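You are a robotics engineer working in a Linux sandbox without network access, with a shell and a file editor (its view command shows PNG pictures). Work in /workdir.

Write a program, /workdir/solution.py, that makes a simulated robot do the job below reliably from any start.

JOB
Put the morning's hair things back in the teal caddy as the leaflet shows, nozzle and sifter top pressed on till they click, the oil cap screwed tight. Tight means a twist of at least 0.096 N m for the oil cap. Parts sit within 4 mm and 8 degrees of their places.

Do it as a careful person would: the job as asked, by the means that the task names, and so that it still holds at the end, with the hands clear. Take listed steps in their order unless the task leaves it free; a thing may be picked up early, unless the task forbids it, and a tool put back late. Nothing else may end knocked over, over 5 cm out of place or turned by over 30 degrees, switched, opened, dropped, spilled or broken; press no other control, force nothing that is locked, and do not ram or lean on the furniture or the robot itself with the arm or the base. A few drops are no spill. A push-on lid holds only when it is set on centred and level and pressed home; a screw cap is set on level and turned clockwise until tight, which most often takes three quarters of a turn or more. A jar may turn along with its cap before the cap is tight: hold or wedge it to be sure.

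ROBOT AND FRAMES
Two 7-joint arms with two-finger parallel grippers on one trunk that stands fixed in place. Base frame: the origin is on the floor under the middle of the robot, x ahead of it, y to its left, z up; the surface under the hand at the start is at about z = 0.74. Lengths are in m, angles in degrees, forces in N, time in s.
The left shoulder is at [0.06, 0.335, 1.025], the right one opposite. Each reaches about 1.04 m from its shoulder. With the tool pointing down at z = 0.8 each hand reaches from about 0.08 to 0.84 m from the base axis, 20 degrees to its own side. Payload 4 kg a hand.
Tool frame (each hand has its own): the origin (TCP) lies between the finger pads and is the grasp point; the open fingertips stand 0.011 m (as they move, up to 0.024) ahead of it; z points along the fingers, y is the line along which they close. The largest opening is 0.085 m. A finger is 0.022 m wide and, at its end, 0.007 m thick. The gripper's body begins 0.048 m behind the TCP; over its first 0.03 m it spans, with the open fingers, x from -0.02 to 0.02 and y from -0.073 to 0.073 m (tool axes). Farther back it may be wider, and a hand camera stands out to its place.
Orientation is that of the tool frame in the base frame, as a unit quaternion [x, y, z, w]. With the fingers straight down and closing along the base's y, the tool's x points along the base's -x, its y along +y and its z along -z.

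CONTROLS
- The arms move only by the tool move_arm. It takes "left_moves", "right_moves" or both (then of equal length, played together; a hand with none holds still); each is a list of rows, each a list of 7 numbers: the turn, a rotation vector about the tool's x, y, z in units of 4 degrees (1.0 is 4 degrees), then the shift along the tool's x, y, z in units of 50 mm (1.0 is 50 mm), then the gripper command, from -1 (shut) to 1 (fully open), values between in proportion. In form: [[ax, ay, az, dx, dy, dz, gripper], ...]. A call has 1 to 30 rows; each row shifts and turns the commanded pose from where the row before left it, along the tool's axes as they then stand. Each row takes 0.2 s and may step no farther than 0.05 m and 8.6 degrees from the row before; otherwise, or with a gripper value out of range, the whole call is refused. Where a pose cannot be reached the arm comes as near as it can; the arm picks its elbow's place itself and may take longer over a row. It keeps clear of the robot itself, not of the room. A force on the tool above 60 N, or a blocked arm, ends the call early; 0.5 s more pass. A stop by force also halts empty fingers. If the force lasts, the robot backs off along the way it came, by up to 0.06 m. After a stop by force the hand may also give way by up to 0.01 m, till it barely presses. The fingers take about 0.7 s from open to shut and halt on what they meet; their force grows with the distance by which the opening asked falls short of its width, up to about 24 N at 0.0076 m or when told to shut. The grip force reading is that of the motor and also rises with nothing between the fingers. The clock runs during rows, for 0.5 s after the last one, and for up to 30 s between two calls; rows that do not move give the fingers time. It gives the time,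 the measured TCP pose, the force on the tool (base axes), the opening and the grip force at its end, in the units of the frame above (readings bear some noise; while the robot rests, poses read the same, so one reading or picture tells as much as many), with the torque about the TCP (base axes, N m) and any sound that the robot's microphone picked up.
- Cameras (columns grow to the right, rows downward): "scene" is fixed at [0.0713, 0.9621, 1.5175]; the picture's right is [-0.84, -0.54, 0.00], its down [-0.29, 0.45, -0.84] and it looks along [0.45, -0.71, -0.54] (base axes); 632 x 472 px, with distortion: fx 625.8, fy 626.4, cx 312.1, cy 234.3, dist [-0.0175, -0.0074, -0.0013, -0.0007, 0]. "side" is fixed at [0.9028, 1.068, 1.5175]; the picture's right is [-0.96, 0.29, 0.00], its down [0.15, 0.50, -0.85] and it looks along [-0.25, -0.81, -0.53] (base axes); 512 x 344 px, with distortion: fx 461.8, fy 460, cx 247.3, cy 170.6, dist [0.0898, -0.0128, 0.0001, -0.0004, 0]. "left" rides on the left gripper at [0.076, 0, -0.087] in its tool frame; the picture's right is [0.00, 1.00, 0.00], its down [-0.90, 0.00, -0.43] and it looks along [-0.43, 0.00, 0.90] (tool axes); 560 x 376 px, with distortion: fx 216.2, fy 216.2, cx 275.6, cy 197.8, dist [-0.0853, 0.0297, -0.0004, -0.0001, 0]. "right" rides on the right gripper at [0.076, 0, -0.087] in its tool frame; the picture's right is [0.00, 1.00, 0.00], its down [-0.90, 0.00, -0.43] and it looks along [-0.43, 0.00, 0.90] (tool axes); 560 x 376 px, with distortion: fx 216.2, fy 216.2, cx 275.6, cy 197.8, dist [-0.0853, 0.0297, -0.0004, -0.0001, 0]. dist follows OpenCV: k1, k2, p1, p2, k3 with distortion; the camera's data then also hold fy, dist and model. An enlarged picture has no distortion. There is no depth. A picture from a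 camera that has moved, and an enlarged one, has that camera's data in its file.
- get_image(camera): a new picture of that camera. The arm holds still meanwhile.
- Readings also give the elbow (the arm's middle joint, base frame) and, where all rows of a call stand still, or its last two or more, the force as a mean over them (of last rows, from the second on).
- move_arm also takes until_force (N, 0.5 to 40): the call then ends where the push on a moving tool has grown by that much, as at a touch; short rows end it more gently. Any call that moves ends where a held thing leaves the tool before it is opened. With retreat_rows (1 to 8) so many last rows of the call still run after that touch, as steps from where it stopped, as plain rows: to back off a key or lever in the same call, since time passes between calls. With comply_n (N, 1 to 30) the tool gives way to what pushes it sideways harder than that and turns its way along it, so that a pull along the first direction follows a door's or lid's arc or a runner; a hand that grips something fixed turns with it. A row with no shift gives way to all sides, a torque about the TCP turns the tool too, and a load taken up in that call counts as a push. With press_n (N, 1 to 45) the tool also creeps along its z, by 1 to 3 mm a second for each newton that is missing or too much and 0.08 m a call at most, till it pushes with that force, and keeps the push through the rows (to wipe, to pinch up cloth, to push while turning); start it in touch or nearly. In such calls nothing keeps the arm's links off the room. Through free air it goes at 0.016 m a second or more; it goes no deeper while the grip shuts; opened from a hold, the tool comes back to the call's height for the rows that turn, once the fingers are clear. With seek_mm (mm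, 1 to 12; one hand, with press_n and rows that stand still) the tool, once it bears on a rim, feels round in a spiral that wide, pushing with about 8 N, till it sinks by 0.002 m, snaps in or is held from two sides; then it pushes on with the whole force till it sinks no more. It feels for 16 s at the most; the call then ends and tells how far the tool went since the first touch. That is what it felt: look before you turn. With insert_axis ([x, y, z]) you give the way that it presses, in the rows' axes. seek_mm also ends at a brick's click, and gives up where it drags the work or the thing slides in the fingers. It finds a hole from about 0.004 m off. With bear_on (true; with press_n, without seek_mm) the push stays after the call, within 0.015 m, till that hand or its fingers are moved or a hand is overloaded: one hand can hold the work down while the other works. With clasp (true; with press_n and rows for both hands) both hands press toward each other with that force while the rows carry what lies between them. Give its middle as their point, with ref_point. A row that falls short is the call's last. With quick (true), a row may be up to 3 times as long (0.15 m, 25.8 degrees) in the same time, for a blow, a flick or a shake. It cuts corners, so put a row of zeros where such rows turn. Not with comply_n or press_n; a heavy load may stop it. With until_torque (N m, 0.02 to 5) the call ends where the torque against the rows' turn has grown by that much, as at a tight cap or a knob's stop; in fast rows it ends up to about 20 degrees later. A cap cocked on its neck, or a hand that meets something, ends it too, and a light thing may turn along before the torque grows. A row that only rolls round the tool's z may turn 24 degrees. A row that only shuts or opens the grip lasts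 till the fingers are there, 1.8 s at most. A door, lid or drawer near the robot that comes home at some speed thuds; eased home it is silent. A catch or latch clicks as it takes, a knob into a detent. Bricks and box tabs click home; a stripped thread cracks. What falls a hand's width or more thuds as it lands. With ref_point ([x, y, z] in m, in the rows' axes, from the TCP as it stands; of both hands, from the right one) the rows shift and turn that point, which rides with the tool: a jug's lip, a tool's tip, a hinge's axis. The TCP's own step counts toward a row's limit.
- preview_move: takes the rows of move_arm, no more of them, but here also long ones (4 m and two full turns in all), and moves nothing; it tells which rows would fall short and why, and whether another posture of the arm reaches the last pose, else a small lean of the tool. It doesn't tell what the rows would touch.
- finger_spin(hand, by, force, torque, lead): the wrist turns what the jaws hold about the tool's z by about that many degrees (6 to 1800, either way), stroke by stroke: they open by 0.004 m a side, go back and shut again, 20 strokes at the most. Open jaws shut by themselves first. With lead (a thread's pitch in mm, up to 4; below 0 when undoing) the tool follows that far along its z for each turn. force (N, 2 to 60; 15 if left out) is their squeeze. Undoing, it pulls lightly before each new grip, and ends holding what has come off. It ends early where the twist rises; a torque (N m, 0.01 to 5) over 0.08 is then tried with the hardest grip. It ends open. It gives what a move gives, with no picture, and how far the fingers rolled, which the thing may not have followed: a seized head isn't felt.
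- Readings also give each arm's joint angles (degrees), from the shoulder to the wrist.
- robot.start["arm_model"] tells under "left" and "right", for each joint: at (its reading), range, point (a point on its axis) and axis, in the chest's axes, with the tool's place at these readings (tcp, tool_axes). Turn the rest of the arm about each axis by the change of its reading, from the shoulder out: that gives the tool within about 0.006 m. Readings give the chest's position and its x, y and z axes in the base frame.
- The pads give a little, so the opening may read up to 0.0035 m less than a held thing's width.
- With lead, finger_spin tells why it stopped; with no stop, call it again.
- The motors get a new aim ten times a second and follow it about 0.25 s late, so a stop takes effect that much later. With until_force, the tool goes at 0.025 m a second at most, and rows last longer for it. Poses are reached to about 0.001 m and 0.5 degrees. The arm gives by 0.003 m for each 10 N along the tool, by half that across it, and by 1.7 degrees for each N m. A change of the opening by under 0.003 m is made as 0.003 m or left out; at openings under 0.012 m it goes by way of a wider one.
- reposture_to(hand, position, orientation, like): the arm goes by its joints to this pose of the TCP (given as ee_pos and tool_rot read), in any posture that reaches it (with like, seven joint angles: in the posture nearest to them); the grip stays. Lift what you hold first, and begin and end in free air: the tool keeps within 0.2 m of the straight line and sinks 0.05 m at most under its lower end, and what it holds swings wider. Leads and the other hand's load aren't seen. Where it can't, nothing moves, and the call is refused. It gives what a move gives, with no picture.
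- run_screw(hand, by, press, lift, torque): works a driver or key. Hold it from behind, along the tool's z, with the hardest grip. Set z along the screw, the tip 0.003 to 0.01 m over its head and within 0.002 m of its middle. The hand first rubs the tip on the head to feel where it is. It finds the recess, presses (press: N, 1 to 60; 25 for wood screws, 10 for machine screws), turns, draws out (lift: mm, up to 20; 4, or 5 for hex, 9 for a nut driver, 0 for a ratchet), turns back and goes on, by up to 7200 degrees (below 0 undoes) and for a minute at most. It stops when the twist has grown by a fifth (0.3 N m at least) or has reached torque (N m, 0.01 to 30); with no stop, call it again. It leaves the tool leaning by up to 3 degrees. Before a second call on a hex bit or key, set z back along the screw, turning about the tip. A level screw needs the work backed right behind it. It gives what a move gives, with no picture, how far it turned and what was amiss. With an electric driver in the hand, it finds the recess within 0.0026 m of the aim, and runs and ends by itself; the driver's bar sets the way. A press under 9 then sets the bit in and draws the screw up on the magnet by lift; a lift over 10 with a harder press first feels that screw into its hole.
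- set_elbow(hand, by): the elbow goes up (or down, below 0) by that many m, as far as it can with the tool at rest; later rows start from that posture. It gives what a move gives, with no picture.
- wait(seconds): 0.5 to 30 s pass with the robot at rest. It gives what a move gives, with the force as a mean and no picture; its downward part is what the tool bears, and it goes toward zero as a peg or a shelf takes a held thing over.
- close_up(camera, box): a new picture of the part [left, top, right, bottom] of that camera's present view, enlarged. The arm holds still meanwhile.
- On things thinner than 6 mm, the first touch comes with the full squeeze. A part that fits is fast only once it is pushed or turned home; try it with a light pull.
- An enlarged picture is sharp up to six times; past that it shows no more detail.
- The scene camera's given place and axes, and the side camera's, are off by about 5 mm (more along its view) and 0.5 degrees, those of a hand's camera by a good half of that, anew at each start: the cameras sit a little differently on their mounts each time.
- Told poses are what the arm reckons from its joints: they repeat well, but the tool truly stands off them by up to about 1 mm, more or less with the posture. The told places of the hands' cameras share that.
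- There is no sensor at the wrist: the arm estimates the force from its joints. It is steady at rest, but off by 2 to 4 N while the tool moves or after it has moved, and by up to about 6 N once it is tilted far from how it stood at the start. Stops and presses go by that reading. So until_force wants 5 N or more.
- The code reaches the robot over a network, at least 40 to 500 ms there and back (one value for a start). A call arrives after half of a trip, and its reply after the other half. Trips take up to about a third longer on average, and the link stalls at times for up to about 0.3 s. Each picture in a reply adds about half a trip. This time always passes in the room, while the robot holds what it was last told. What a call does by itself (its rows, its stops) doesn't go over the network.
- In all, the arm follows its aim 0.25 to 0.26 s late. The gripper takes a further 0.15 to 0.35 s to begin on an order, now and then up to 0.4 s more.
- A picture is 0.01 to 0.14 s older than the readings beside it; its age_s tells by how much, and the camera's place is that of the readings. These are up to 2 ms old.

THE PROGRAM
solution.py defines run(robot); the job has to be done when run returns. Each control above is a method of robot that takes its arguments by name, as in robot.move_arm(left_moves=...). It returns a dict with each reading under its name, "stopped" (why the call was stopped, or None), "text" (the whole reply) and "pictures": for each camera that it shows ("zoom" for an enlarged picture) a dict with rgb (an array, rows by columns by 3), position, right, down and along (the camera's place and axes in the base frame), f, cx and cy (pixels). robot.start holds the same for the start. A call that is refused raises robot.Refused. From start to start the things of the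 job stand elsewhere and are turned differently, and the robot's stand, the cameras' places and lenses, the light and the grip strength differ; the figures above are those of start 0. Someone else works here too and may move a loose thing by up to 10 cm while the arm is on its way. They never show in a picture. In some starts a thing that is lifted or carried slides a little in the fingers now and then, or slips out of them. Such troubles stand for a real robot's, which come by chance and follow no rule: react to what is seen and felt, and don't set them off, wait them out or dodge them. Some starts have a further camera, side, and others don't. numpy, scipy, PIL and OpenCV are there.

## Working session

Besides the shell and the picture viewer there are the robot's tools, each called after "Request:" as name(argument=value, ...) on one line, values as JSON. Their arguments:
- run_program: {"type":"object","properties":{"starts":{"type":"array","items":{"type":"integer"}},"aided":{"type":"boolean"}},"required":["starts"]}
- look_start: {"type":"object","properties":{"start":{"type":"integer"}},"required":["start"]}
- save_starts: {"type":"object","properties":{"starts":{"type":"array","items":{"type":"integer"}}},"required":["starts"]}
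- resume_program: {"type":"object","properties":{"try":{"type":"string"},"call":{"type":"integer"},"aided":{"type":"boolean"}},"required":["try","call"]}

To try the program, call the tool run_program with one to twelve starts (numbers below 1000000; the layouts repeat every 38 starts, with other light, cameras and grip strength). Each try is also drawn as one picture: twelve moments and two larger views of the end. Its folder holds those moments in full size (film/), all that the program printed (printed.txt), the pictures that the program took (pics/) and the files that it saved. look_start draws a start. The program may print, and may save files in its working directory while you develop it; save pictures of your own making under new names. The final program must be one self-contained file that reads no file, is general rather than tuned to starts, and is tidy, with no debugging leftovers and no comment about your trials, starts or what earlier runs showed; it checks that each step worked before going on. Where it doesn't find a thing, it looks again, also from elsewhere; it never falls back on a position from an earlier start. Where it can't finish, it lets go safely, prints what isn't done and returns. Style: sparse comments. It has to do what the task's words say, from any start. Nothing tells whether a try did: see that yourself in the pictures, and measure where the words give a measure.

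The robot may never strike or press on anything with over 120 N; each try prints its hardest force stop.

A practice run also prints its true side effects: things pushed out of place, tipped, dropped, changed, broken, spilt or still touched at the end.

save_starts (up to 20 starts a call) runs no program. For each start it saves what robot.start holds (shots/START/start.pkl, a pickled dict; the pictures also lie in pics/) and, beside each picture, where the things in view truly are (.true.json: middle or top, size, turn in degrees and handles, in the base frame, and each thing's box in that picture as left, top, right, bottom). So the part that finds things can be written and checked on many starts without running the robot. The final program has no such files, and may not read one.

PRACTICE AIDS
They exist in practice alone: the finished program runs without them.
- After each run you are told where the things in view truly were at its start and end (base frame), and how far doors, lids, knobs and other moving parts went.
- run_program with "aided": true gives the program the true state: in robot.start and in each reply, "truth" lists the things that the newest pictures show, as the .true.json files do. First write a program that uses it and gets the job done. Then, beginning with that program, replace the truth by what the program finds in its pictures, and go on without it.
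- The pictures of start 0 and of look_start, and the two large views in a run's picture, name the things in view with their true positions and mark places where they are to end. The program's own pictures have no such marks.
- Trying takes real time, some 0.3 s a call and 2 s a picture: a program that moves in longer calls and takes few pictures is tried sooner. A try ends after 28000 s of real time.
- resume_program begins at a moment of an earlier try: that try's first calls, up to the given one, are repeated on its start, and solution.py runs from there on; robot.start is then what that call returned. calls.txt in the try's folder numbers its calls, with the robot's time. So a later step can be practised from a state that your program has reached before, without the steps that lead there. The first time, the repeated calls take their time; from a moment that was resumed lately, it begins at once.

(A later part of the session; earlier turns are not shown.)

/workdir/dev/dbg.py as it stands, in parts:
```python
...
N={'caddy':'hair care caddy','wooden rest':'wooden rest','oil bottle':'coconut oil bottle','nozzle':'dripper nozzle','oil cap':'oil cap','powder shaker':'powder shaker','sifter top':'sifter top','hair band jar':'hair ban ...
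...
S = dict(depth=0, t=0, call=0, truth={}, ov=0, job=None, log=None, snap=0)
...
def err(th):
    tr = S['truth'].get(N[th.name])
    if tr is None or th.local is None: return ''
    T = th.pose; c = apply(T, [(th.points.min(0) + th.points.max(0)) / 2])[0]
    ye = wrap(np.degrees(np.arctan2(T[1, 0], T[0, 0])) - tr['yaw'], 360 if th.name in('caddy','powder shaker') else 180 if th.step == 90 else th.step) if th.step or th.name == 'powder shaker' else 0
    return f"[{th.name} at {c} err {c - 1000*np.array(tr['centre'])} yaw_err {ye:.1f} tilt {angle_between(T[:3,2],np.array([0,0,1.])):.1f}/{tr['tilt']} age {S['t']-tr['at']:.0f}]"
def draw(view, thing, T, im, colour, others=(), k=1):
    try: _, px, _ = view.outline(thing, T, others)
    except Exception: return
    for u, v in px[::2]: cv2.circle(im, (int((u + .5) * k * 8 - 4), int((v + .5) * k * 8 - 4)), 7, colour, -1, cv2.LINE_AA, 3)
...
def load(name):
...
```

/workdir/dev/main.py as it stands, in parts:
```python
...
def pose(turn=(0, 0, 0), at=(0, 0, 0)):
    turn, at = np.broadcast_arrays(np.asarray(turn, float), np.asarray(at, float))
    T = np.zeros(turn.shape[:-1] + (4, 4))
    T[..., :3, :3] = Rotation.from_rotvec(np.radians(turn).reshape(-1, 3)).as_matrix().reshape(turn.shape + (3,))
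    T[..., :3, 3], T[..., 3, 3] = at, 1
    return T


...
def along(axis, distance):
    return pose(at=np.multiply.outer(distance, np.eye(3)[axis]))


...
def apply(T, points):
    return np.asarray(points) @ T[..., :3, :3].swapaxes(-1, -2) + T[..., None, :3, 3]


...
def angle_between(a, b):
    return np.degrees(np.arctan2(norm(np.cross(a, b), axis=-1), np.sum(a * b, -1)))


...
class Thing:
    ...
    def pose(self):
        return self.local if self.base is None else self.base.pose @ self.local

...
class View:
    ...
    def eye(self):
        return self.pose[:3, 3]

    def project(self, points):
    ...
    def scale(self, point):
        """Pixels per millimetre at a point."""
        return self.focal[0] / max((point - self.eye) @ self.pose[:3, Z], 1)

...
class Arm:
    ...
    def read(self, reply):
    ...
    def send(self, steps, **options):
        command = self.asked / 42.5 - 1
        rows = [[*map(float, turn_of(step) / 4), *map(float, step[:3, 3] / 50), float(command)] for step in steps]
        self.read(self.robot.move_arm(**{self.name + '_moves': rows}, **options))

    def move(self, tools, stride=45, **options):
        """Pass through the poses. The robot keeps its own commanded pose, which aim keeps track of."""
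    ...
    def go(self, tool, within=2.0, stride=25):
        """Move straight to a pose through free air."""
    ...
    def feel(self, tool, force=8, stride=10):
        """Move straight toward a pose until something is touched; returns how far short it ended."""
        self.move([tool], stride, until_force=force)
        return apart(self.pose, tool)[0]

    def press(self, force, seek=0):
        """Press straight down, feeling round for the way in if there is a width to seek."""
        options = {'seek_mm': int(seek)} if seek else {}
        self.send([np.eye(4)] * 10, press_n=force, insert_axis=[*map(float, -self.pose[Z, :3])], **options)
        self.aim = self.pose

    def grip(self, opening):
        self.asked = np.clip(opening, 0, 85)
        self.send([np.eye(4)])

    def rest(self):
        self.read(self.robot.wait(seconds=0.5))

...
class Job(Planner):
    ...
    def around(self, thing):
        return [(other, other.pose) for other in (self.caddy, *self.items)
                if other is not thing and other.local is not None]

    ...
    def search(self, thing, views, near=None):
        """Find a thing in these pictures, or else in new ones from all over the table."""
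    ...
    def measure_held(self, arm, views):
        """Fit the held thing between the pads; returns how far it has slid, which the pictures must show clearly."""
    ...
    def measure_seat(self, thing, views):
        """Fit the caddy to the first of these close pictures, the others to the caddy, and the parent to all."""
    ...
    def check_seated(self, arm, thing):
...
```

Request:
resume_program(try="029_start2012", call=100, aided=true)

```text
start 2012: the program crashed; ended at 130 s after 11 calls; force stops 0; side effects: hc dripper is still touched; picture: runs/033_start2012/film.png
truly, at the start (base frame, m): hair care caddy middle [0.659, 0.021, 0.774], turned -170.0 degrees; coconut oil bottle middle [0.437, 0.131, 0.794], turned 152.0 degrees; powder shaker middle [0.591, -0.161, 0.798], turned 129.0 degrees; hair band jar middle [0.605, -0.405, 0.769], turned -77.0 degrees; small hairbrush middle [0.623, -0.311, 0.752], turned -86.0 degrees; wide-tooth comb middle [0.586, 0.322, 0.759], turned -85.0 degrees; dripper nozzle middle [0.641, 0.205, 0.754], turned 35.0 degrees; oil cap middle [0.523, -0.106, 0.762], turned 112.0 degrees; sifter top middle [0.489, -0.252, 0.75], turned 126.0 degrees; wooden rest middle [0.588, 0.3, 0.748], turned -85.0 degrees
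truly, at the end (base frame, m): hair care caddy middle [0.659, 0.021, 0.774], turned -170.0 degrees; coconut oil bottle middle [0.735, 0.066, 0.808], turned -170.0 degrees; powder shaker middle [0.591, -0.161, 0.798], turned 129.0 degrees; hair band jar middle [0.605, -0.405, 0.769], turned -77.0 degrees; small hairbrush middle [0.623, -0.311, 0.752], turned -86.0 degrees; wide-tooth comb middle [0.586, 0.322, 0.759], turned -85.0 degrees; dripper nozzle middle [0.735, 0.066, 0.876], turned -13.0 degrees; oil cap middle [0.523, -0.106, 0.762], turned 112.0 degrees; sifter top middle [0.489, -0.252, 0.75], turned 126.0 degrees; caddy leaflet middle [0.916, -0.004, 0.873], turned -91.0 degrees; wooden rest middle [0.588, 0.3, 0.748], turned -85.0 degrees; heater lead middle [0.681, 0.425, 0.743]; small heated roller middle [0.728, 0.46, 0.771], turned 90.0 degrees; large heated roller middle [0.658, 0.46, 0.771], turned 90.0 degrees; medium heated roller middle [0.588, 0.46, 0.771], turned 90.0 degrees
pitch 7 bottle [735  66 808] t0 nozzle [737  65 882] t2
(3, 0) feel -5.0 press -9.9 [-5.  3. 25.]  bottle [736  65 808] t0 nozzle [741  64 876] t1
Traceback (most recent call last):
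  File "solution.py", line 15, in run
    arm.go(top, 0.5); arm.feel(along(Z, -c.get('down', 13)) @ top, 7, 6); z1 = arm.pose[2, 3] - base[2, 3]
    ~~~~~~^^^^^^^^^^
  File "/workdir/dev/main.py", line 746, in go
    raise Trouble(f'the {self.name} hand did not get where it was sent')
main.Trouble: the left hand did not get where it was sent
```

Request:
resume_program(try="029_start2012", call=100, aided=true)

```text
start 2012: the program ran to its end; ended at 127 s after 7 calls; force stops 0; side effects: hc dripper is still touched; picture: runs/034_start2012/film.png
truly, at the start (base frame, m): hair care caddy middle [0.659, 0.021, 0.774], turned -170.0 degrees; coconut oil bottle middle [0.437, 0.131, 0.794], turned 152.0 degrees; powder shaker middle [0.591, -0.161, 0.798], turned 129.0 degrees; hair band jar middle [0.605, -0.405, 0.769], turned -77.0 degrees; small hairbrush middle [0.623, -0.311, 0.752], turned -86.0 degrees; wide-tooth comb middle [0.586, 0.322, 0.759], turned -85.0 degrees; dripper nozzle middle [0.641, 0.205, 0.754], turned 35.0 degrees; oil cap middle [0.523, -0.106, 0.762], turned 112.0 degrees; sifter top middle [0.489, -0.252, 0.75], turned 126.0 degrees; wooden rest middle [0.588, 0.3, 0.748], turned -85.0 degrees
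truly, at the end (base frame, m): hair care caddy middle [0.659, 0.021, 0.774], turned -170.0 degrees; coconut oil bottle middle [0.736, 0.066, 0.808], turned -170.0 degrees; powder shaker middle [0.591, -0.161, 0.798], turned 129.0 degrees; hair band jar middle [0.605, -0.405, 0.769], turned -77.0 degrees; small hairbrush middle [0.623, -0.311, 0.752], turned -86.0 degrees; wide-tooth comb middle [0.586, 0.322, 0.759], turned -85.0 degrees; dripper nozzle middle [0.736, 0.065, 0.869], turned -12.0 degrees; oil cap middle [0.523, -0.106, 0.762], turned 112.0 degrees; sifter top middle [0.489, -0.252, 0.75], turned 126.0 degrees; caddy leaflet middle [0.916, -0.004, 0.873], turned -91.0 degrees; wooden rest middle [0.588, 0.3, 0.748], turned -85.0 degrees; heater lead middle [0.681, 0.425, 0.743]; small heated roller middle [0.728, 0.46, 0.771], turned 90.0 degrees; large heated roller middle [0.658, 0.46, 0.771], turned 90.0 degrees; medium heated roller middle [0.588, 0.46, 0.771], turned 90.0 degrees
pitch 7 bottle [735  66 808] t0 nozzle [737  65 882] t2
(-3, 0) feel -6.4 press -17.2 [-8.  3. 25.] snap bottle [736  66 808] t0 nozzle [736  65 869] t0
```

Request:
resume_program(try="029_start2012", call=100, aided=true)

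```text
start 2012: the program crashed; ended at 130 s after 11 calls; force stops 0; side effects: hc dripper is still touched; picture: runs/035_start2012/film.png
truly, at the start (base frame, m): hair care caddy middle [0.659, 0.021, 0.774], turned -170.0 degrees; coconut oil bottle middle [0.437, 0.131, 0.794], turned 152.0 degrees; powder shaker middle [0.591, -0.161, 0.798], turned 129.0 degrees; hair band jar middle [0.605, -0.405, 0.769], turned -77.0 degrees; small hairbrush middle [0.623, -0.311, 0.752], turned -86.0 degrees; wide-tooth comb middle [0.586, 0.322, 0.759], turned -85.0 degrees; dripper nozzle middle [0.641, 0.205, 0.754], turned 35.0 degrees; oil cap middle [0.523, -0.106, 0.762], turned 112.0 degrees; sifter top middle [0.489, -0.252, 0.75], turned 126.0 degrees; wooden rest middle [0.588, 0.3, 0.748], turned -85.0 degrees
truly, at the end (base frame, m): hair care caddy middle [0.659, 0.021, 0.774], turned -170.0 degrees; coconut oil bottle middle [0.735, 0.065, 0.808], turned -170.0 degrees; powder shaker middle [0.591, -0.161, 0.798], turned 129.0 degrees; hair band jar middle [0.605, -0.405, 0.769], turned -77.0 degrees; small hairbrush middle [0.623, -0.311, 0.752], turned -86.0 degrees; wide-tooth comb middle [0.586, 0.322, 0.759], turned -85.0 degrees; dripper nozzle middle [0.734, 0.068, 0.877], turned -12.0 degrees; oil cap middle [0.523, -0.106, 0.762], turned 112.0 degrees; sifter top middle [0.489, -0.252, 0.75], turned 126.0 degrees; caddy leaflet middle [0.916, -0.004, 0.873], turned -91.0 degrees; wooden rest middle [0.588, 0.3, 0.748], turned -85.0 degrees; heater lead middle [0.681, 0.425, 0.743]; small heated roller middle [0.728, 0.46, 0.771], turned 90.0 degrees; large heated roller middle [0.658, 0.46, 0.771], turned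 90.0 degrees; medium heated roller middle [0.588, 0.46, 0.771], turned 90.0 degrees
pitch 7 bottle [735  66 808] t0 nozzle [737  65 882] t2
(0, 3) feel -5.0 press -10.5 [-6.  3. 26.]  bottle [736  65 808] t0 nozzle [739  68 876] t2
Traceback (most recent call last):
  File "solution.py", line 15, in run
    arm.go(top, 0.5); arm.feel(along(Z, -c.get('down', 13)) @ top, 7, 6); z1 = arm.pose[2, 3] - base[2, 3]
    ~~~~~~^^^^^^^^^^
  File "/workdir/dev/main.py", line 746, in go
    raise Trouble(f'the {self.name} hand did not get where it was sent')
main.Trouble: the left hand did not get where it was sent
```

Request:
resume_program(try="029_start2012", call=100, aided=true)

```text
start 2012: the program crashed; ended at 130 s after 11 calls; force stops 0; side effects: hc dripper is still touched; picture: runs/036_start2012/film.png
truly, at the start (base frame, m): hair care caddy middle [0.659, 0.021, 0.774], turned -170.0 degrees; coconut oil bottle middle [0.437, 0.131, 0.794], turned 152.0 degrees; powder shaker middle [0.591, -0.161, 0.798], turned 129.0 degrees; hair band jar middle [0.605, -0.405, 0.769], turned -77.0 degrees; small hairbrush middle [0.623, -0.311, 0.752], turned -86.0 degrees; wide-tooth comb middle [0.586, 0.322, 0.759], turned -85.0 degrees; dripper nozzle middle [0.641, 0.205, 0.754], turned 35.0 degrees; oil cap middle [0.523, -0.106, 0.762], turned 112.0 degrees; sifter top middle [0.489, -0.252, 0.75], turned 126.0 degrees; wooden rest middle [0.588, 0.3, 0.748], turned -85.0 degrees
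truly, at the end (base frame, m): hair care caddy middle [0.659, 0.021, 0.774], turned -170.0 degrees; coconut oil bottle middle [0.733, 0.065, 0.809], turned -169.0 degrees; powder shaker middle [0.591, -0.161, 0.798], turned 129.0 degrees; hair band jar middle [0.605, -0.405, 0.769], turned -77.0 degrees; small hairbrush middle [0.623, -0.311, 0.752], turned -86.0 degrees; wide-tooth comb middle [0.586, 0.322, 0.759], turned -85.0 degrees; dripper nozzle middle [0.733, 0.064, 0.874], turned -11.0 degrees; oil cap middle [0.523, -0.106, 0.762], turned 112.0 degrees; sifter top middle [0.489, -0.252, 0.75], turned 126.0 degrees; caddy leaflet middle [0.916, -0.004, 0.873], turned -91.0 degrees; wooden rest middle [0.588, 0.3, 0.748], turned -85.0 degrees; heater lead middle [0.681, 0.425, 0.743]; small heated roller middle [0.728, 0.46, 0.771], turned 90.0 degrees; large heated roller middle [0.658, 0.46, 0.771], turned 90.0 degrees; medium heated roller middle [0.588, 0.46, 0.771], turned 90.0 degrees
pitch 7 bottle [735  66 808] t0 nozzle [737  65 882] t2
(0, -3) feel -5.3 press -11.8 [-4.  4. 25.]  bottle [736  65 808] t0 nozzle [738  64 873] t13
Traceback (most recent call last):
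  File "solution.py", line 15, in run
    arm.go(top, 0.5); arm.feel(along(Z, -c.get('down', 13)) @ top, 7, 6); z1 = arm.pose[2, 3] - base[2, 3]
    ~~~~~~^^^^^^^^^^
  File "/workdir/dev/main.py", line 746, in go
    raise Trouble(f'the {self.name} hand did not get where it was sent')
main.Trouble: the left hand did not get where it was sent
```

```bash
cd /workdir; grep -h -A4 "press_n=26" runs/020_start0/log.txt runs/023_start64/log.txt runs/028_start88/log.txt | grep "> " | cut -c1-200; grep -h -B1 -A3 "press_n=34" runs/020_start3/log.txt | grep "> " | cut -c1-200; cat runs/033_start2012/calls.txt | tail -12
```

```text
 146.1 c100          > move_arm left_moves=10 press_n=26 insert_axis=[-0.13, 0.01, 0.99] seek_mm=3 -> [673.   13.  890.2] o=12.0 F=[-1.9  1.3  1.4] Tz=0.08 q=[ 30  55   2  48   3  70 -27] STOP stopped
 147.5 c101            > move_arm left_moves=1 -> [672.9  12.6 889.1] o=28.3 F=[-0.3  0.9 -0.1] Tz=0.00 q=[ 30  55   2  48   3  70 -27]  left joints allow a turn about the tool's z of: [220.0, -160.0]
 148.8 c102            > move_arm left_moves=3 -> [667.3  12.3 931.2] o=27.9 F=[-1.3  0.6 -1.2] Tz=-0.05 q=[ 30  53   2  45   3  75 -27]  left joints allow a turn about the tool's z of: [220.0, -160.0
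 351.7 c239          > move_arm left_moves=10 press_n=26 insert_axis=[0.01, -0.0, 1.0] -> [643.1 172.2 879.7] o=42.0 F=[-6.5  2.9 25.4] Tz=-0.08 q=[12 48 -5 64  4 68 15]  left joints allow a turn abou
 353.4 c240            > move_arm left_moves=1 -> [643.6 172.1 878.7] o=58.0 F=[-0.7  0.8 -0.2] Tz=-0.03 q=[12 48 -5 64  4 68 15]  left joints allow a turn about the tool's z of: [180.0, -220.0]
 354.6 c241            > move_arm left_moves=3 -> [641.6 172.4 904. ] o=58.0 F=[-1.1 -0.1 -2. ] Tz=-0.03 q=[12 47 -6 62  4 72 15]  left joints allow a turn about the tool's z of: [180.0, -220.0]
 287.3 c165          > move_arm left_moves=10 press_n=26 insert_axis=[0.16, 0.01, 0.99] -> [482.3  16.8 889.6] o=12.1 F=[-5.4  3.8 25.6] Tz=-0.02 q=[ 30  40 -20  82  24  64  58]  left joints allow a t
 289.6 c166            > move_arm left_moves=1 -> [482.2  17.  890. ] o=28.4 F=[ 0.4 -1.   0. ] Tz=-0.07 q=[ 30  40 -20  82  24  64  58]  left joints allow a turn about the tool's z of: [140.0, -300.0
 291.1 c167            > move_arm left_moves=3 -> [478.1  11.2 915.5] o=28.4 F=[ 0.8  0.  -0.4] Tz=-0.05 q=[ 30  39 -21  79  23  69  59]  left joints allow a turn about the tool's z of: [140.0, -290.0
 574.5 c317          > move_arm right_moves=10 press_n=26 insert_axis=[0.01, 0.0, 1.0] -> [ 453.5 -138.8  880.4] o=41.6 F=[-3.1 -1.8 26. ] Tz=0.13 q=[ 18  29 -11 102   7  49  32]  right joints allow a
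 576.4 c318            > move_arm right_moves=1 -> [ 454.1 -138.6  880.3] o=57.6 F=[ 0.  -1.6  0.8] Tz=0.09 q=[ 18  29 -11 102   7  49  32]  right joints allow a turn about the tool's z of: [270.0, -2
 577.9 c319            > move_arm right_moves=3 -> [ 451.8 -140.9  910.1] o=57.6 F=[ 0.7 -2.2 -0.6] Tz=0.02 q=[ 17  26 -12 100   6  54  32]  right joints allow a turn about the tool's z of: [270.0, -2
 240.2 c160          > move_arm left_moves=10 press_n=26 insert_axis=[0.01, -0.0, 1.0] seek_mm=3 -> [585.7 -77.7 889.4] o=12.4 F=[-1.1 -3.6  2. ] Tz=0.02 q=[ 30  60 -27  42  24  82  93] STOP stopped i
 241.4 c161            > move_arm left_moves=1 -> [586.7 -77.5 889. ] o=28.8 F=[-0.5 -2.9  0.1] Tz=0.03 q=[ 30  60 -27  42  24  82  94]  left joints allow a turn about the tool's z of: [90.0, -290.0]
 242.7 c162            > move_arm left_moves=3 -> [585.8 -78.2 931.5] o=28.8 F=[-0.6 -2.5 -1.1] Tz=-0.04 q=[ 31  58 -27  36  24  88  95]  left joints allow a turn about the tool's z of: [90.0, -290.0]
 447.9 c303          > move_arm right_moves=10 press_n=26 insert_axis=[0.0, 0.0, 1.0] -> [487.4  53.1 880.9] o=41.6 F=[-2.8 -4.  26. ] Tz=0.26 q=[ 37  44  -8  73   6  63 -23]  right joints allow a tur
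 449.8 c304            > move_arm right_moves=1 -> [487.4  53.  881.1] o=58.4 F=[1.2 0.  0.4] Tz=0.26 q=[ 37  44  -8  73   6  63 -23]  right joints allow a turn about the tool's z of: [190.0, -230.0]
 451.0 c305            > move_arm right_moves=3 -> [485.6  50.9 906. ] o=58.4 F=[-0.2 -0.3 -0.3] Tz=0.11 q=[ 37  42  -9  71   6  67 -22]  right joints allow a turn about the tool's z of: [190.0, -230.
 411.3 c266          > move_arm left_moves=5 until_force=8 -> [572.2 159.1 904.4] o=0.0 F=[1.4 0.1 1.7] Tz=0.08 q=[  7  40 -21  78  14  64 106] STOP stopped in row 5 (left hand): the force on the tool
 414.0 c267          > move_arm left_moves=10 press_n=34 insert_axis=[-0.0, 0.0, 1.0] -> [573.8 157.8 902.7] o=0.0 F=[-3.3  1.4 33. ] Tz=0.11 q=[  7  40 -21  79  15  63 105]  left joints allow a turn 
 415.2 c268          > move_arm left_moves=3 -> [570.4 161.6 926.7] o=0.0 F=[ 1.6 -0.9 -1.8] Tz=0.10 q=[  6  39 -21  76  14  68 106]  left joints allow a turn about the tool's z of: [100.0, -330.0]
 416.9 c269          > move_arm left_moves=1 -> [571.2 162.  926.3] o=70.7 F=[ 1.1 -1.1  0.8] Tz=0.01 q=[  6  39 -21  76  14  69 106]  left joints allow a turn about the tool's z of: [100.0, -330.0]
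100 120.3 s move_arm
101 120.4 s get_image
102 121.2 s move_arm
103 122.0 s move_arm
104 122.7 s move_arm
105 124.2 s move_arm
106 126.8 s move_arm
107 126.8 s get_image
108 127.8 s move_arm
109 128.6 s move_arm
110 129.4 s move_arm
111 130.1 s move_arm
```

```bash
cd /workdir; cat > solution.py <<'E'
import sys, json; sys.path[:0] = ['/workdir/dev']
import numpy as np
from main import *
def run(robot):
    arm = object.__new__(Arm); arm.robot, arm.name, arm.heard, arm.held, arm.asked = robot, 'left', '', None, 0
    arm.read(robot.start); arm.aim = base = arm.pose
    def say(t): print(t, (arm.pose - base)[:3, 3].round(1), arm.force.round(0), arm.stopped)
    top = along(X, 3) @ base
    arm.go(top, 0.5); arm.feel(along(Z, -13) @ top, 7, 6); say('feel')
    arm.press(26); say('press')
    arm.rest(); say('rest')
    arm.send([np.eye(4)] * 3); say('zero')
    arm.send([along(Z, -1)]); say('1 up')
    arm.send([along(Z, -4)]); say('5 up')
    arm.send([along(Z, -5)]); say('10 up')
    arm.send([along(Z, -10)]); say('20 up')
    arm.send([along(Z, -10)]); say('30 up')
    arm.aim = arm.pose; arm.go(top, 0.5); arm.feel(along(Z, -13) @ top, 7, 6); say('feel')
    arm.send([np.eye(4)] * 10, press_n=26, seek_mm=1); say('seek')
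    arm.send([along(Z, -10)]); say('10 up')
    arm.aim = arm.pose; arm.go(top, 0.5); arm.feel(along(Z, -13) @ top, 7, 6); say('feel')
    arm.press(26); say('press')
    arm.send([np.eye(4)] * 5, press_n=1); say('press 1')
    arm.send([along(Z, -10)]); say('10 up')
E
```

```text
(no output)
```

Request:
resume_program(try="029_start2012", call=100, aided=true)

```text
start 2012: the program ran to its end; ended at 162 s after 22 calls; force stops 0; side effects: hc dripper is still touched; picture: runs/037_start2012/film.png
truly, at the start (base frame, m): hair care caddy middle [0.659, 0.021, 0.774], turned -170.0 degrees; coconut oil bottle middle [0.437, 0.131, 0.794], turned 152.0 degrees; powder shaker middle [0.591, -0.161, 0.798], turned 129.0 degrees; hair band jar middle [0.605, -0.405, 0.769], turned -77.0 degrees; small hairbrush middle [0.623, -0.311, 0.752], turned -86.0 degrees; wide-tooth comb middle [0.586, 0.322, 0.759], turned -85.0 degrees; dripper nozzle middle [0.641, 0.205, 0.754], turned 35.0 degrees; oil cap middle [0.523, -0.106, 0.762], turned 112.0 degrees; sifter top middle [0.489, -0.252, 0.75], turned 126.0 degrees; wooden rest middle [0.588, 0.3, 0.748], turned -85.0 degrees
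truly, at the end (base frame, m): hair care caddy middle [0.659, 0.021, 0.774], turned -170.0 degrees; coconut oil bottle middle [0.735, 0.064, 0.808], turned -170.0 degrees; powder shaker middle [0.591, -0.161, 0.798], turned 129.0 degrees; hair band jar middle [0.605, -0.405, 0.769], turned -77.0 degrees; small hairbrush middle [0.623, -0.311, 0.752], turned -86.0 degrees; wide-tooth comb middle [0.586, 0.322, 0.759], turned -85.0 degrees; dripper nozzle middle [0.735, 0.067, 0.885], turned -13.0 degrees; oil cap middle [0.523, -0.106, 0.762], turned 112.0 degrees; sifter top middle [0.489, -0.252, 0.75], turned 126.0 degrees; caddy leaflet middle [0.916, -0.004, 0.873], turned -91.0 degrees; wooden rest middle [0.588, 0.3, 0.748], turned -85.0 degrees; heater lead middle [0.681, 0.425, 0.743]; small heated roller middle [0.728, 0.46, 0.771], turned 90.0 degrees; large heated roller middle [0.658, 0.46, 0.771], turned 90.0 degrees; medium heated roller middle [0.588, 0.46, 0.771], turned 90.0 degrees
feel [ 4.  -0.9 -5. ] [-2.  1.  0.] stopped in row 3 (left hand): the force on the tool changed by as much as was asked; the commanded pose now lies on the row's line, as far along as the tool got
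press [  5.   -1.3 -10.2] [-6.  4. 26.] None
rest [  5.1  -1.4 -10.2] [-6.  4. 26.] None
zero [  5.   -1.4 -10.2] [-6.  4. 26.] None
1 up [  5.   -1.7 -10.2] [-4.  3. 23.] None
5 up [  5.   -1.6 -10.2] [-3.  2. 19.] None
10 up [  4.7  -1.4 -10.2] [-1.  1. 14.] None
20 up [  0.3  -0.8 -11.4] [-2.  1.  3.] None
30 up [-0.3  1.3 -4.3] [-1.  1.  0.] None
feel [  2.8  -0.5 -10.1] [-1.  1.  4.] None
seek [  3.1  -0.5 -10.2] [-0.  1.  8.] None
10 up [ 0.9  1.1 -8.6] [-0.  2.  0.] None
feel [  2.9   0.2 -10.2] [-1.  1.  3.] None
press [  5.1  -0.3 -10.5] [-5.  3. 26.] None
press 1 [  1.4   0.5 -10.5] [ 1. -0.  4.] None
10 up [-0.4  1.3 -1.2] [-1.  1.  2.] None
```

```bash
cd /workdir; python - <<'E'
import re,glob,pickle,sys
sys.path[:0]=['/workdir/dev']
from dbg import *
for d in sorted(glob.glob('runs/02[0238]_*')):
    snaps=sorted(glob.glob(d+'/snap/*check_seated.pkl'))
    if not snaps: continue
    out=[]
    for s in snaps[1:6]+snaps[-1:]:
        st,args,tr=pickle.load(open(s,'rb'))
        n=tr['dripper nozzle']; b=tr['coconut oil bottle']
        out.append('%s:%d/t%d'%(args[1].name.split()[-1][:3],round(1000*(n['centre'][2])),n['tilt']))
    print(d[5:],' '.join(out))
E
sed -n 90,125p runs/029_start2009/calls.txt | tr '\n' ';'
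```

```text
020_start0 noz:869/t0 cap:869/t0 cap:869/t0 cap:869/t0 sha:869/t0 com:869/t0
020_start11 noz:869/t0 cap:869/t0 cap:869/t0 cap:869/t0 sha:869/t0 com:869/t0
020_start19 noz:869/t0 cap:869/t0 cap:869/t0 cap:869/t0 sha:869/t0 com:869/t0
020_start20 noz:869/t0 cap:869/t0 cap:869/t0 cap:869/t0 sha:869/t0 com:869/t0
020_start28 noz:869/t1 cap:869/t0 cap:869/t0 cap:869/t0 sha:869/t0 com:869/t0
020_start3 noz:869/t0 cap:869/t0 cap:869/t0 cap:869/t0 sha:869/t0 com:870/t0
020_start30 noz:869/t0 cap:869/t0 cap:869/t0 cap:869/t0 sha:869/t0 com:869/t0
020_start5 noz:869/t0 cap:870/t1 cap:870/t1 cap:870/t0 sha:870/t0 com:870/t0
022_start39 noz:869/t0 cap:869/t0 cap:869/t0 cap:869/t0 sha:869/t0 com:869/t0
022_start44 noz:869/t0 cap:869/t1 cap:869/t1 cap:870/t0 cap:870/t0 com:870/t0
022_start45 noz:869/t0 cap:869/t0 cap:869/t0 cap:869/t0 sha:869/t0 com:869/t0
022_start46 noz:869/t0 cap:870/t1 cap:870/t1 cap:870/t0 sha:870/t0 com:870/t0
022_start47 noz:869/t0 cap:869/t0 cap:869/t0 cap:869/t0 sha:869/t0 com:869/t0
022_start48 noz:869/t0 cap:869/t0 cap:869/t0 cap:869/t0 sha:869/t0 com:869/t0
022_start50 noz:869/t0 cap:869/t0 cap:869/t0 cap:869/t0 sha:869/t0 com:869/t0
022_start55 noz:870/t1 cap:870/t1 cap:870/t1 cap:870/t1 sha:870/t1 com:870/t1
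022_start56 noz:869/t0 cap:869/t0 cap:869/t0 cap:869/t0 sha:869/t0 com:869/t0
022_start59 noz:870/t1 cap:869/t0 cap:869/t0 cap:869/t0 sha:869/t0 com:869/t0
022_start60 noz:869/t1 cap:869/t0 cap:869/t0 cap:869/t0 sha:869/t0 com:869/t0
022_start61 noz:869/t0 cap:869/t0 cap:869/t0 cap:869/t0 sha:869/t0 com:869/t0
023_start64 noz:869/t0 cap:869/t0 cap:869/t0 sha:869/t0 top:869/t0 jar:869/t0
023_start65 noz:870/t1 cap:870/t1 cap:870/t1 cap:870/t0 sha:870/t0 com:870/t0
023_start67 noz:871/t1 noz:871/t1 noz:869/t0 cap:869/t0 cap:869/t0 jar:869/t0
023_start69 bot:748/t110
023_start70 noz:869/t0 cap:869/t0 cap:869/t0 cap:869/t0 sha:869/t0 com:869/t0
023_start71 noz:869/t0 cap:869/t0 cap:869/t0 cap:869/t0 sha:869/t0 hai:869/t0
023_start72 noz:873/t10 noz:873/t10 noz:871/t10 cap:871/t7 cap:871/t7 sha:871/t6
023_start73 noz:870/t1 cap:870/t1 cap:870/t1 cap:870/t1 sha:870/t1 hai:870/t1
023_start74 noz:869/t0 noz:869/t0
023_start75 noz:869/t0 cap:869/t0 cap:869/t0 cap:869/t0 sha:869/t0 com:869/t0
028_start76 noz:869/t0 cap:869/t0 cap:869/t0 cap:869/t0 sha:869/t0 com:869/t0
028_start78 noz:869/t0 cap:869/t0 cap:869/t0 cap:869/t0 sha:869/t0 com:869/t0
028_start79 noz:871/t1 cap:871/t1 cap:871/t1 cap:871/t1 sha:871/t1 sha:871/t1
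028_start80 noz:869/t0 cap:869/t0 cap:869/t0 cap:869/t0 sha:869/t0 com:869/t0
028_start82 noz:869/t0 cap:869/t0 cap:869/t0 cap:869/t0 sha:869/t0 com:869/t0
028_start83 noz:869/t0 cap:869/t0 cap:869/t0 cap:869/t0 sha:869/t0 com:869/t0
028_start84 noz:869/t0 cap:869/t0 cap:869/t0 cap:869/t0 cap:869/t0
028_start85 noz:869/t0 cap:869/t0 cap:869/t0 cap:869/t0 sha:869/t0 top:869/t0
028_start86 bot:754/t0
028_start88 noz:869/t0 cap:869/t0 cap:869/t0 cap:869/t0 sha:869/t0 com:869/t0
028_start90 noz:869/t0 cap:869/t1 cap:869/t1 cap:870/t0 sha:870/t0 com:870/t0
028_start91 noz:869/t0 cap:869/t0 cap:869/t0 cap:869/t0 sha:869/t0 com:869/t0
90 115.1 s close_up;91 115.2 s close_up;92 116.5 s move_arm;93 116.5 s close_up;94 116.7 s close_up;95 116.8 s close_up;96 118.0 s move_arm;97 118.8 s move_arm;98 119.5 s move_arm;99 120.8 s move_arm;100 138.0 s move_arm;101 139.6 s move_arm;102 140.7 s move_arm;103 140.8 s close_up;104 145.2 s move_arm;105 145.9 s move_arm;106 146.7 s move_arm;107 146.8 s get_image;108 146.9 s get_image;109 147.0 s close_up;110 149.3 s move_arm;111 149.4 s close_up;112 151.2 s move_arm;113 152.0 s move_arm;114 152.8 s move_arm;115 153.6 s move_arm;116 155.6 s move_arm;117 157.3 s move_arm;118 158.4 s move_arm;119 158.5 s close_up;120 158.6 s close_up;121 158.7 s close_up;122 162.4 s move_arm;123 162.5 s close_up;124 162.6 s close_up;125 162.7 s close_up;
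```

```bash
cd /workdir; cat > dev/t_rel.py <<'E'
import re,glob,sys,numpy as np
name,parent=sys.argv[1:3]; R=[]
for f in sorted(sum([glob.glob(g+'/log.txt') for g in sys.argv[3:]],[])):
    L=open(f).read().split('\n'); a=b=None
    for l in L:
        m=re.search(r'= measure_seat.*\[%s at \[.*?\] err \[(.*?)\].*?tilt (\S+)'%parent,l)
        if m: b=np.array(m.group(1).split(),float); tb=m.group(2)
        m=re.search(r'= measure_held.*\[%s at \[(.*?)\] err \[(.*?)\].*?tilt (\S+)'%name,l)
        if m: a=np.array(m.group(2).split(),float); ta=m.group(3); at=np.array(m.group(1).split(),float)
        elif '= measure_held' in l: a=None
        m=re.search(r'press_n=.*insert_axis=\[(.*?)\]',l)
        if m and a is not None and b is not None:
            ax=np.array(m.group(1).split(','),float); R.append(a-b)
            print(f.split('/')[1],at.round(0)[:2],(a-b).round(1),'pitch %.0f'%np.degrees(np.arcsin(np.hypot(*ax[:2]))*np.sign(ax[0])),ta,tb,'SNAP' if 'snap' in l else 'no'); a=None
print(np.mean(R,0),np.std(R,0))
E
python dev/t_rel.py nozzle 'oil bottle' 'runs/02[0-8]_*'
```

```text
020_start0 [674.  13.] [ 0.5  0.  -1.1] pitch -7 0.5/1 0.0/0 SNAP
020_start11 [670. 330.] [ 0.5  0.9 -0.2] pitch 1 0.6/0 0.1/0 SNAP
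020_start19 [736. -44.] [-0.4 -0.6 -0.3] pitch -7 0.4/1 0.1/0 SNAP
020_start20 [659.  16.] [-0.5 -0.1  0.7] pitch 9 0.6/0 0.3/0 SNAP
020_start28 [642.  64.] [0.1 0.1 0.5] pitch -16 0.1/1 0.1/0 SNAP
020_start3 [607.   1.] [0.4 0.1 1.2] pitch 1 0.2/0 0.1/0 SNAP
020_start30 [570. 187.] [-0.5  1.2 -0.1] pitch 1 2.9/4 0.3/0 SNAP
020_start5 [648. -80.] [-1.5 -1.2  0.2] pitch -6 0.3/1 0.1/0 SNAP
022_start39 [444. 270.] [-0.1  0.2 -1.2] pitch 2 0.8/1 0.2/0 SNAP
022_start44 [575.  25.] [1.  0.7 0.2] pitch 1 0.5/1 0.2/0 SNAP
022_start45 [593. -15.] [-0.2 -0.6 -1.7] pitch -7 0.3/1 0.2/0 SNAP
022_start46 [640.  51.] [-0.2  0.2 -1.4] pitch 1 1.0/1 0.1/0 SNAP
022_start47 [571.  13.] [ 0.1 -0.6  0.3] pitch -7 0.6/0 0.0/0 SNAP
022_start48 [511.  37.] [-0.4  0.3 -0.3] pitch 0 0.3/0 0.2/0 SNAP
022_start50 [571.  -6.] [ 0.1  0.3 -0.8] pitch 1 0.4/1 0.2/0 SNAP
022_start55 [469. 206.] [-0.6  0.3 -0.5] pitch 2 0.9/1 0.1/0 SNAP
022_start56 [ 700. -125.] [-0.1 -1.2 -0.2] pitch 9 0.3/1 0.1/0 SNAP
022_start59 [521. 178.] [-0.7 -0.1 -1.5] pitch 2 1.4/1 0.2/0 SNAP
022_start60 [612. 113.] [-0.3 -0.7 -1.2] pitch 2 0.3/2 0.2/0 SNAP
022_start61 [416. -35.] [-1.1  0.3 -0.4] pitch 2 6.0/8 0.0/0 SNAP
023_start64 [483.  20.] [ 0.8  0.4 -0.9] pitch 9 0.1/1 0.2/0 SNAP
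023_start65 [502. 144.] [ 1.3 -0.2 -0.1] pitch 8 0.7/2 0.2/0 SNAP
023_start67 [532.  10.] [-0.3 -0.3 -0.6] pitch 1 0.7/0 0.3/0 no
023_start70 [544. 152.] [ 0.2  0.2 -1.3] pitch 2 0.6/1 0.2/0 SNAP
023_start71 [534. 117.] [-1.1 -0.4 -0.8] pitch 9 1.1/1 0.1/0 SNAP
023_start72 [730. 108.] [-0.5  0.7  0.7] pitch -24 0.3/1 0.1/0 no
023_start73 [604. 224.] [-1.9 -0.6  0.2] pitch 9 1.5/1 0.0/0 SNAP
023_start74 [736.  64.] [-1.7  0.1  0. ] pitch -7 0.6/1 0.1/0 SNAP
023_start75 [444.  34.] [-0.4 -0.1  0.8] pitch 8 1.1/1 0.2/0 SNAP
024_start69 [468.  55.] [ 0.1 -0.3 -1.1] pitch 9 0.8/0 0.1/0 SNAP
028_start76 [674.  12.] [ 0.6 -0.5 -1.1] pitch -8 0.5/0 0.1/0 SNAP
028_start78 [537. 150.] [-0.5  1.1 -0.5] pitch -8 0.2/1 0.2/0 SNAP
028_start79 [609.   2.] [0.3 0.2 0.8] pitch 1 0.3/1 0.1/0 SNAP
028_start80 [642. 100.] [ 0.   0.5 -0.4] pitch 1 0.7/1 0.3/0 SNAP
028_start82 [576.  23.] [0.6 0.9 0. ] pitch 1 0.7/0 0.0/0 SNAP
028_start83 [591. -12.] [ 0.1  0.2 -1.4] pitch -7 1.6/1 0.1/0 SNAP
028_start84 [639.  55.] [ 0.4  0.  -0.7] pitch 1 0.6/1 0.1/0 SNAP
028_start85 [570.  17.] [0.8 0.  0.3] pitch -7 0.2/1 0.1/0 SNAP
028_start88 [585. -76.] [-1.3 -0.1 -1.7] pitch 1 0.1/1 0.1/0 SNAP
028_start90 [558. 112.] [ 0.1  0.1 -0.5] pitch -7 0.1/1 0.1/0 SNAP
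028_start91 [481. -27.] [0.9 0.7 0.8] pitch -1 0.7/1 0.1/0 SNAP
[-0.13170732  0.05121951 -0.37317073] [0.72024353 0.54375477 0.75901875]
```

```bash
cd /workdir; grep -n -B24 "press_n=26" runs/023_start74/log.txt | head -28 | cut -c1-260
```

```text
455- 245.5 c147            fit oil bottle moved [-1.1  1.1 -0.1] [-0.  -0.2  1.6] match [0.52, 0.73, 0.66] ov/067_oil_bottle.jpg
456- 245.5 c147          = measure_seat None cpu 0.3 [caddy at [659.4  20.3 775.6] err [ 0.4 -0.7  1.6] yaw_err 0.3 tilt 0.0/0 age 0] [oil bottle at [736.   63.7 808. ] err [ 2.  -0.3  0. ] yaw_err 2.0 tilt 0.2/0 age 0]
457- 245.5 c147          measure_held left (View,View,View) snap/040_measure_held.pkl
458- 245.5 c147            fit nozzle moved [-0.5  0.7  1. ] [-0.   0.4 -0. ] match [0.94, 0.49, 0.45] ov/068_nozzle.jpg
459- 245.5 c147            fit nozzle moved [-0.5  0.7  1. ] [-0.1  0.4 -0.1] match [0.96, 0.52, 0.45] ov/069_nozzle.jpg
460- 245.5 c147            fit nozzle moved [ 0.4  0.1 -0. ] [1.3 0.2 0. ] match [0.51, 0.48, 0.61] ov/070_nozzle.jpg
461- 245.5 c147          = measure_held 1.26 cpu 0.5 [nozzle at [736.9  64.1 896.9] err [-0.1 -0.9 -0.1] yaw_err 0.0 tilt 0.6/1 age 0]
462- 249.8 c148          > move_arm left_moves=1 -> [734.8  65.4 906.3] o=12.4 F=[-1.8  0.  -2.7] Tz=-0.07 q=[ 16  65 -21  26  16  84  23]  left joints allow a turn about the tool's z of: [160.0, -200.0]
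463- 249.8 c149          > close_up camera=left box=[146, 121, 410, 299]   
464- 249.8 c150          > close_up camera=scene box=[180, 164, 319, 268]   
465- 249.8 c151          > close_up camera=side box=[271, 118, 384, 194]   
466- 249.8 c151          measure_seat nozzle (View,View,View) snap/041_measure_seat.pkl
467- 249.8 c151            fit caddy moved [-0.2  0.2  0.4] [-0.  0. -0.] match [0.87] ov/071_caddy.jpg
468- 249.8 c151            fit oil bottle moved [ 0. -0. -0.] [ 0.  -0.1  0.7] match [0.57, 0.8, 0.54] ov/072_oil_bottle.jpg
469- 249.8 c151          = measure_seat None cpu 0.2 [caddy at [659.6  20.1 775.9] err [ 0.6 -0.9  1.9] yaw_err 0.3 tilt 0.0/0 age 0] [oil bottle at [736.   63.5 808.4] err [ 2.  -0.5  0.4] yaw_err 2.7 tilt 0.1/0 age 0]
470- 249.8 c151          measure_held left (View,View,View) snap/042_measure_held.pkl
471- 249.8 c151            fit nozzle moved [-0.   0.   0.1] [-0.1  0.2 -0. ] match [0.96, 0.48, 0.37] ov/073_nozzle.jpg
472- 249.8 c151            fit nozzle moved [-0.   0.   0.1] [-0.1  0.1 -0. ] match [0.96, 0.47, 0.37] ov/074_nozzle.jpg
473- 249.8 c151            fit nozzle moved [-0.  0.  0.] [-0.1  0.2 -0. ] match [0.96, 0.48, 0.35] ov/075_nozzle.jpg
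474- 249.8 c151          = measure_held 0.10 cpu 0.6 [nozzle at [736.3  63.6 883.4] err [ 0.3 -0.4  0.4] yaw_err 0.0 tilt 0.6/1 age 0]
475- 254.1 c152          > move_arm left_moves=1 -> [735.2  65.3 904.4] o=12.4 F=[-2.5  1.  -1.4] Tz=-0.04 q=[ 16  65 -21  25  16  85  23]  left joints allow a turn about the tool's z of: [160.0, -200.0]
476- 255.2 c153          > move_arm left_moves=1 -> [735.3  65.3 904.4] o=12.4 F=[-2.4  1.  -1.5] Tz=-0.01 q=[ 16  65 -21  25  16  85  23]  left joints allow a turn about the tool's z of: [160.0, -200.0]
477- 256.2 c154          > move_arm left_moves=1 -> [734.   64.7 904.3] o=12.4 F=[-1.6 -0.9 -0.4] Tz=0.06 q=[ 16  65 -21  24  16  86  22]  left joints allow a turn about the tool's z of: [160.0, -200.0]
478- 257.9 c155          > move_arm left_moves=3 until_force=7 -> [735.2  65.3 899.2] o=12.4 F=[-3.9  1.4  1.3] Tz=0.00 q=[ 16  65 -21  27  16  83  22] STOP stopped in row 3 (left hand): the force on the tool changed by as much as was asked; the commanded pose
479: 275.7 c156          > move_arm left_moves=10 press_n=26 insert_axis=[-0.12, -0.0, 0.99] seek_mm=3 -> [734.9  65.5 893.3] o=12.4 F=[-4.3  2.1  0.9] Tz=-0.11 q=[ 15  64 -21  30  15  80  22] STOP stopped in row 10 (left hand): it sank and bears again, or is 
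```

```bash
cd /workdir; python - <<'E'
import sys; sys.path[:0]=['/workdir/dev']
from dbg import *
job,(th,views)=load('runs/023_start74/snap/041_measure_seat.pkl')
b=th.parent; job.measure_seat(th,views); print(err(b))
tr=S['truth'][N[b.name]]; T=pose((0,0,tr['yaw']),1000*np.array(tr['centre'])-[0,0,54])
ims=[]
for v in views:
    c=v.project(apply(b.pose,[[0,0,85]]))[0]; r=int(42*v.scale(b.centre)); k=300/r
    im=cv2.resize(np.ascontiguousarray(v.rgb[...,::-1]),None,fx=k,fy=k,interpolation=cv2.INTER_CUBIC)
    draw(v,b,b.pose,im,(255,255,255),job.around(b),k)
    c=(c*k).astype(int); im=np.pad(im,((300,300),(300,300),(0,0)))[c[1]:c[1]+600,c[0]:c[0]+600]; ims.append(im)
cv2.imwrite('tmp/m.png',np.hstack(ims))
E
```

```text
[oil bottle at [734.9  63.9 808.6] err [ 0.9 -0.1  0.6] yaw_err 0.7 tilt 0.3/0 age -250]
```

View /workdir/tmp/m.png

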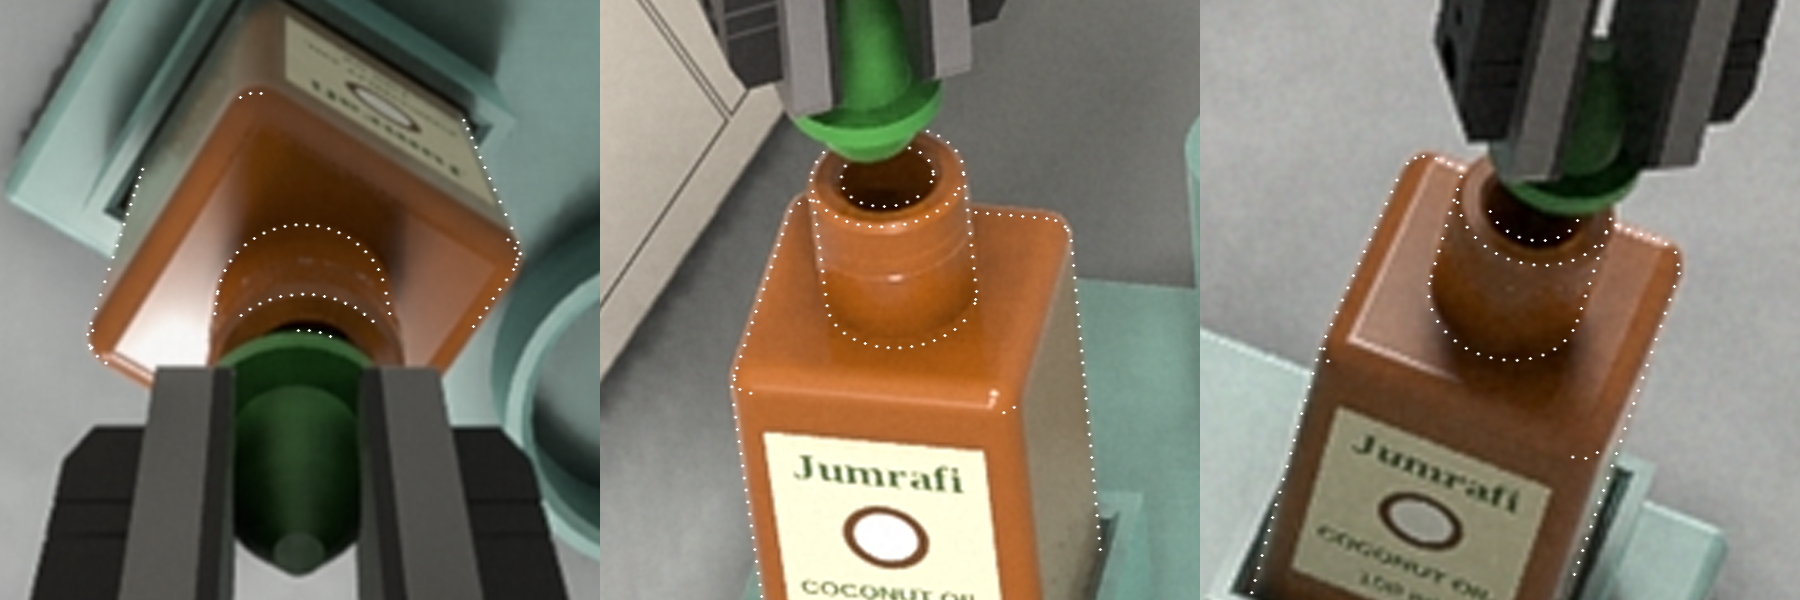

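```bash
cd /workdir; cat dev/solution_res.py; cat > dev/solution_click.py <<'E'
import sys, json; sys.path[:0] = ['/workdir/dev']
import numpy as np
from main import *
def run(robot):
    cfg = json.load(open('/workdir/dev/click.json')); c = cfg.pop(0); json.dump(cfg, open('/workdir/dev/click.json', 'w'))
    arm = object.__new__(Arm); arm.robot, arm.name, arm.heard, arm.held, arm.asked = robot, c['hand'], '', None, 0
    arm.read(robot.start); arm.aim = base = arm.pose
    def truth():
        t = robot.get_image(camera='scene').get('truth'); t = t.get('things', t) if isinstance(t, dict) else t
        return ' '.join(f"{x['name'].split()[-1]} {np.round(1000*np.array(x['centre'])).astype(int)} t{x['tilt']}" for x in t if any(k in x['name'] for k in c.get('show', ('nozzle', 'bottle'))))
    print('pitch %.0f' % angle_between(base[:3, 2], np.array([0, 0, -1.])), truth())
    axis = lambda: [*map(float, -arm.pose[Z, :3])]
    for op, *a in c['ops']:
        if op == 'go': arm.go(pose(at=a) @ base, 0.5)
        if op == 'feel': arm.feel(along(Z, -13) @ arm.aim, 7, 6)
        if op == 'press': arm.press(*a)
        if op == 'ease': arm.send([np.eye(4)] * 5, press_n=1, insert_axis=axis()); arm.aim = arm.pose
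        if op == 'up': arm.move([along(Z, a[0]) @ arm.aim], 5)
        if op == 'wipe':
            pts = np.array([[0, 0, 0]] + [[a[1] * np.cos(t), a[1] * np.sin(t), 0] for t in np.radians(range(0, 721, 30))] + [[0, 0, 0]])
            P = pose(at=pts) @ arm.pose
            arm.send(inv(P[:-1]) @ P[1:], press_n=a[0], insert_axis=axis()); arm.aim = arm.pose
        if op == 'open': arm.grip(a[0])
        print(op, a, (arm.pose - base)[:3, 3].round(1), arm.force.round(0), arm.heard, truth() if op not in ('go', 'ease') else '')
E
cp dev/solution_click.py solution.py
python - <<'E'
import json
json.dump([dict(hand='left',ops=[['feel'],['press',12],['press',18],['press',26],['ease'],['up',15]]),
 dict(hand='left',ops=[['feel'],['press',14],['wipe',14,2.5],['press',26],['ease'],['up',15]]),
 dict(hand='left',ops=[['go',-2,0,0],['feel'],['press',10],['press',13],['press',16],['press',26]]),
 dict(hand='left',ops=[['feel'],['press',26],['ease'],['open',17],['open',0],['press',26],['ease'],['up',15]]),
],open('/workdir/dev/click.json','w'))
E
```

```text
import sys, json
sys.path[:0] = ['/workdir/dev']
import dbg
from dbg import *
def run(robot):
    cases = json.load(open('/workdir/dev/resume.json'))
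    t = robot.start['time_s']
    for snap_, when in cases:
        if abs(when - t) < 0.3: break
    else: print('no case', t); return
    job, args = dbg.resume(robot, '/workdir/runs/' + snap_)
    th = args[0] if isinstance(args[0], Thing) else args[0].held
    th.fallen = True
    for arm in job.arms: arm.read(robot.start)
    for step in (lambda: job.put(th)), job.withdraw:
        try: step()
        except Trouble as e: print('Giving up', e)
    print(th.name, th.placed, th.fast, err(th))
```

Request:
resume_program(try="029_start2012", call=100, aided=true)

```text
start 2012: the program ran to its end; ended at 133 s after 12 calls; force stops 0; side effects: hc dripper is still touched; picture: runs/038_start2012/film.png
truly, at the start (base frame, m): hair care caddy middle [0.659, 0.021, 0.774], turned -170.0 degrees; coconut oil bottle middle [0.437, 0.131, 0.794], turned 152.0 degrees; powder shaker middle [0.591, -0.161, 0.798], turned 129.0 degrees; hair band jar middle [0.605, -0.405, 0.769], turned -77.0 degrees; small hairbrush middle [0.623, -0.311, 0.752], turned -86.0 degrees; wide-tooth comb middle [0.586, 0.322, 0.759], turned -85.0 degrees; dripper nozzle middle [0.641, 0.205, 0.754], turned 35.0 degrees; oil cap middle [0.523, -0.106, 0.762], turned 112.0 degrees; sifter top middle [0.489, -0.252, 0.75], turned 126.0 degrees; wooden rest middle [0.588, 0.3, 0.748], turned -85.0 degrees
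truly, at the end (base frame, m): hair care caddy middle [0.659, 0.021, 0.774], turned -170.0 degrees; coconut oil bottle middle [0.733, 0.066, 0.82], turned -170.0 degrees; powder shaker middle [0.591, -0.161, 0.798], turned 129.0 degrees; hair band jar middle [0.605, -0.405, 0.769], turned -77.0 degrees; small hairbrush middle [0.623, -0.311, 0.752], turned -86.0 degrees; wide-tooth comb middle [0.586, 0.322, 0.759], turned -85.0 degrees; dripper nozzle middle [0.736, 0.066, 0.886], turned -11.0 degrees; oil cap middle [0.523, -0.106, 0.762], turned 112.0 degrees; sifter top middle [0.489, -0.252, 0.75], turned 126.0 degrees; caddy leaflet middle [0.916, -0.004, 0.873], turned -91.0 degrees; wooden rest middle [0.588, 0.3, 0.748], turned -85.0 degrees; heater lead middle [0.681, 0.425, 0.743]; small heated roller middle [0.728, 0.46, 0.771], turned 90.0 degrees; large heated roller middle [0.658, 0.46, 0.771], turned 90.0 degrees; medium heated roller middle [0.588, 0.46, 0.771], turned 90.0 degrees
pitch 7 bottle [735  66 808] t0 nozzle [737  65 882] t2
feel [] [ 0.  -0.8 -6.4] [-2.  1.  1.]  bottle [735  65 808] t0 nozzle [737  65 875] t5
press [12] [ 1.9 -1.4 -8.4] [-3.  2. 12.]  bottle [735  65 808] t0 nozzle [738  64 874] t12
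press [18] [ 2.3 -1.6 -9.3] [-3.  2. 18.]  bottle [736  65 808] t0 nozzle [739  64 873] t14
press [26] [  2.9  -1.7 -11.7] [-6.  2. 26.]  bottle [736  65 808] t0 nozzle [739  64 873] t15
ease [] [  1.3  -1.3 -11.6] [-1.  0.  3.]  
up [15] [ 0.8 -0.6  1.8] [-1.  1. -1.]  bottle [733  66 821] t1 nozzle [736  65 886] t15
```

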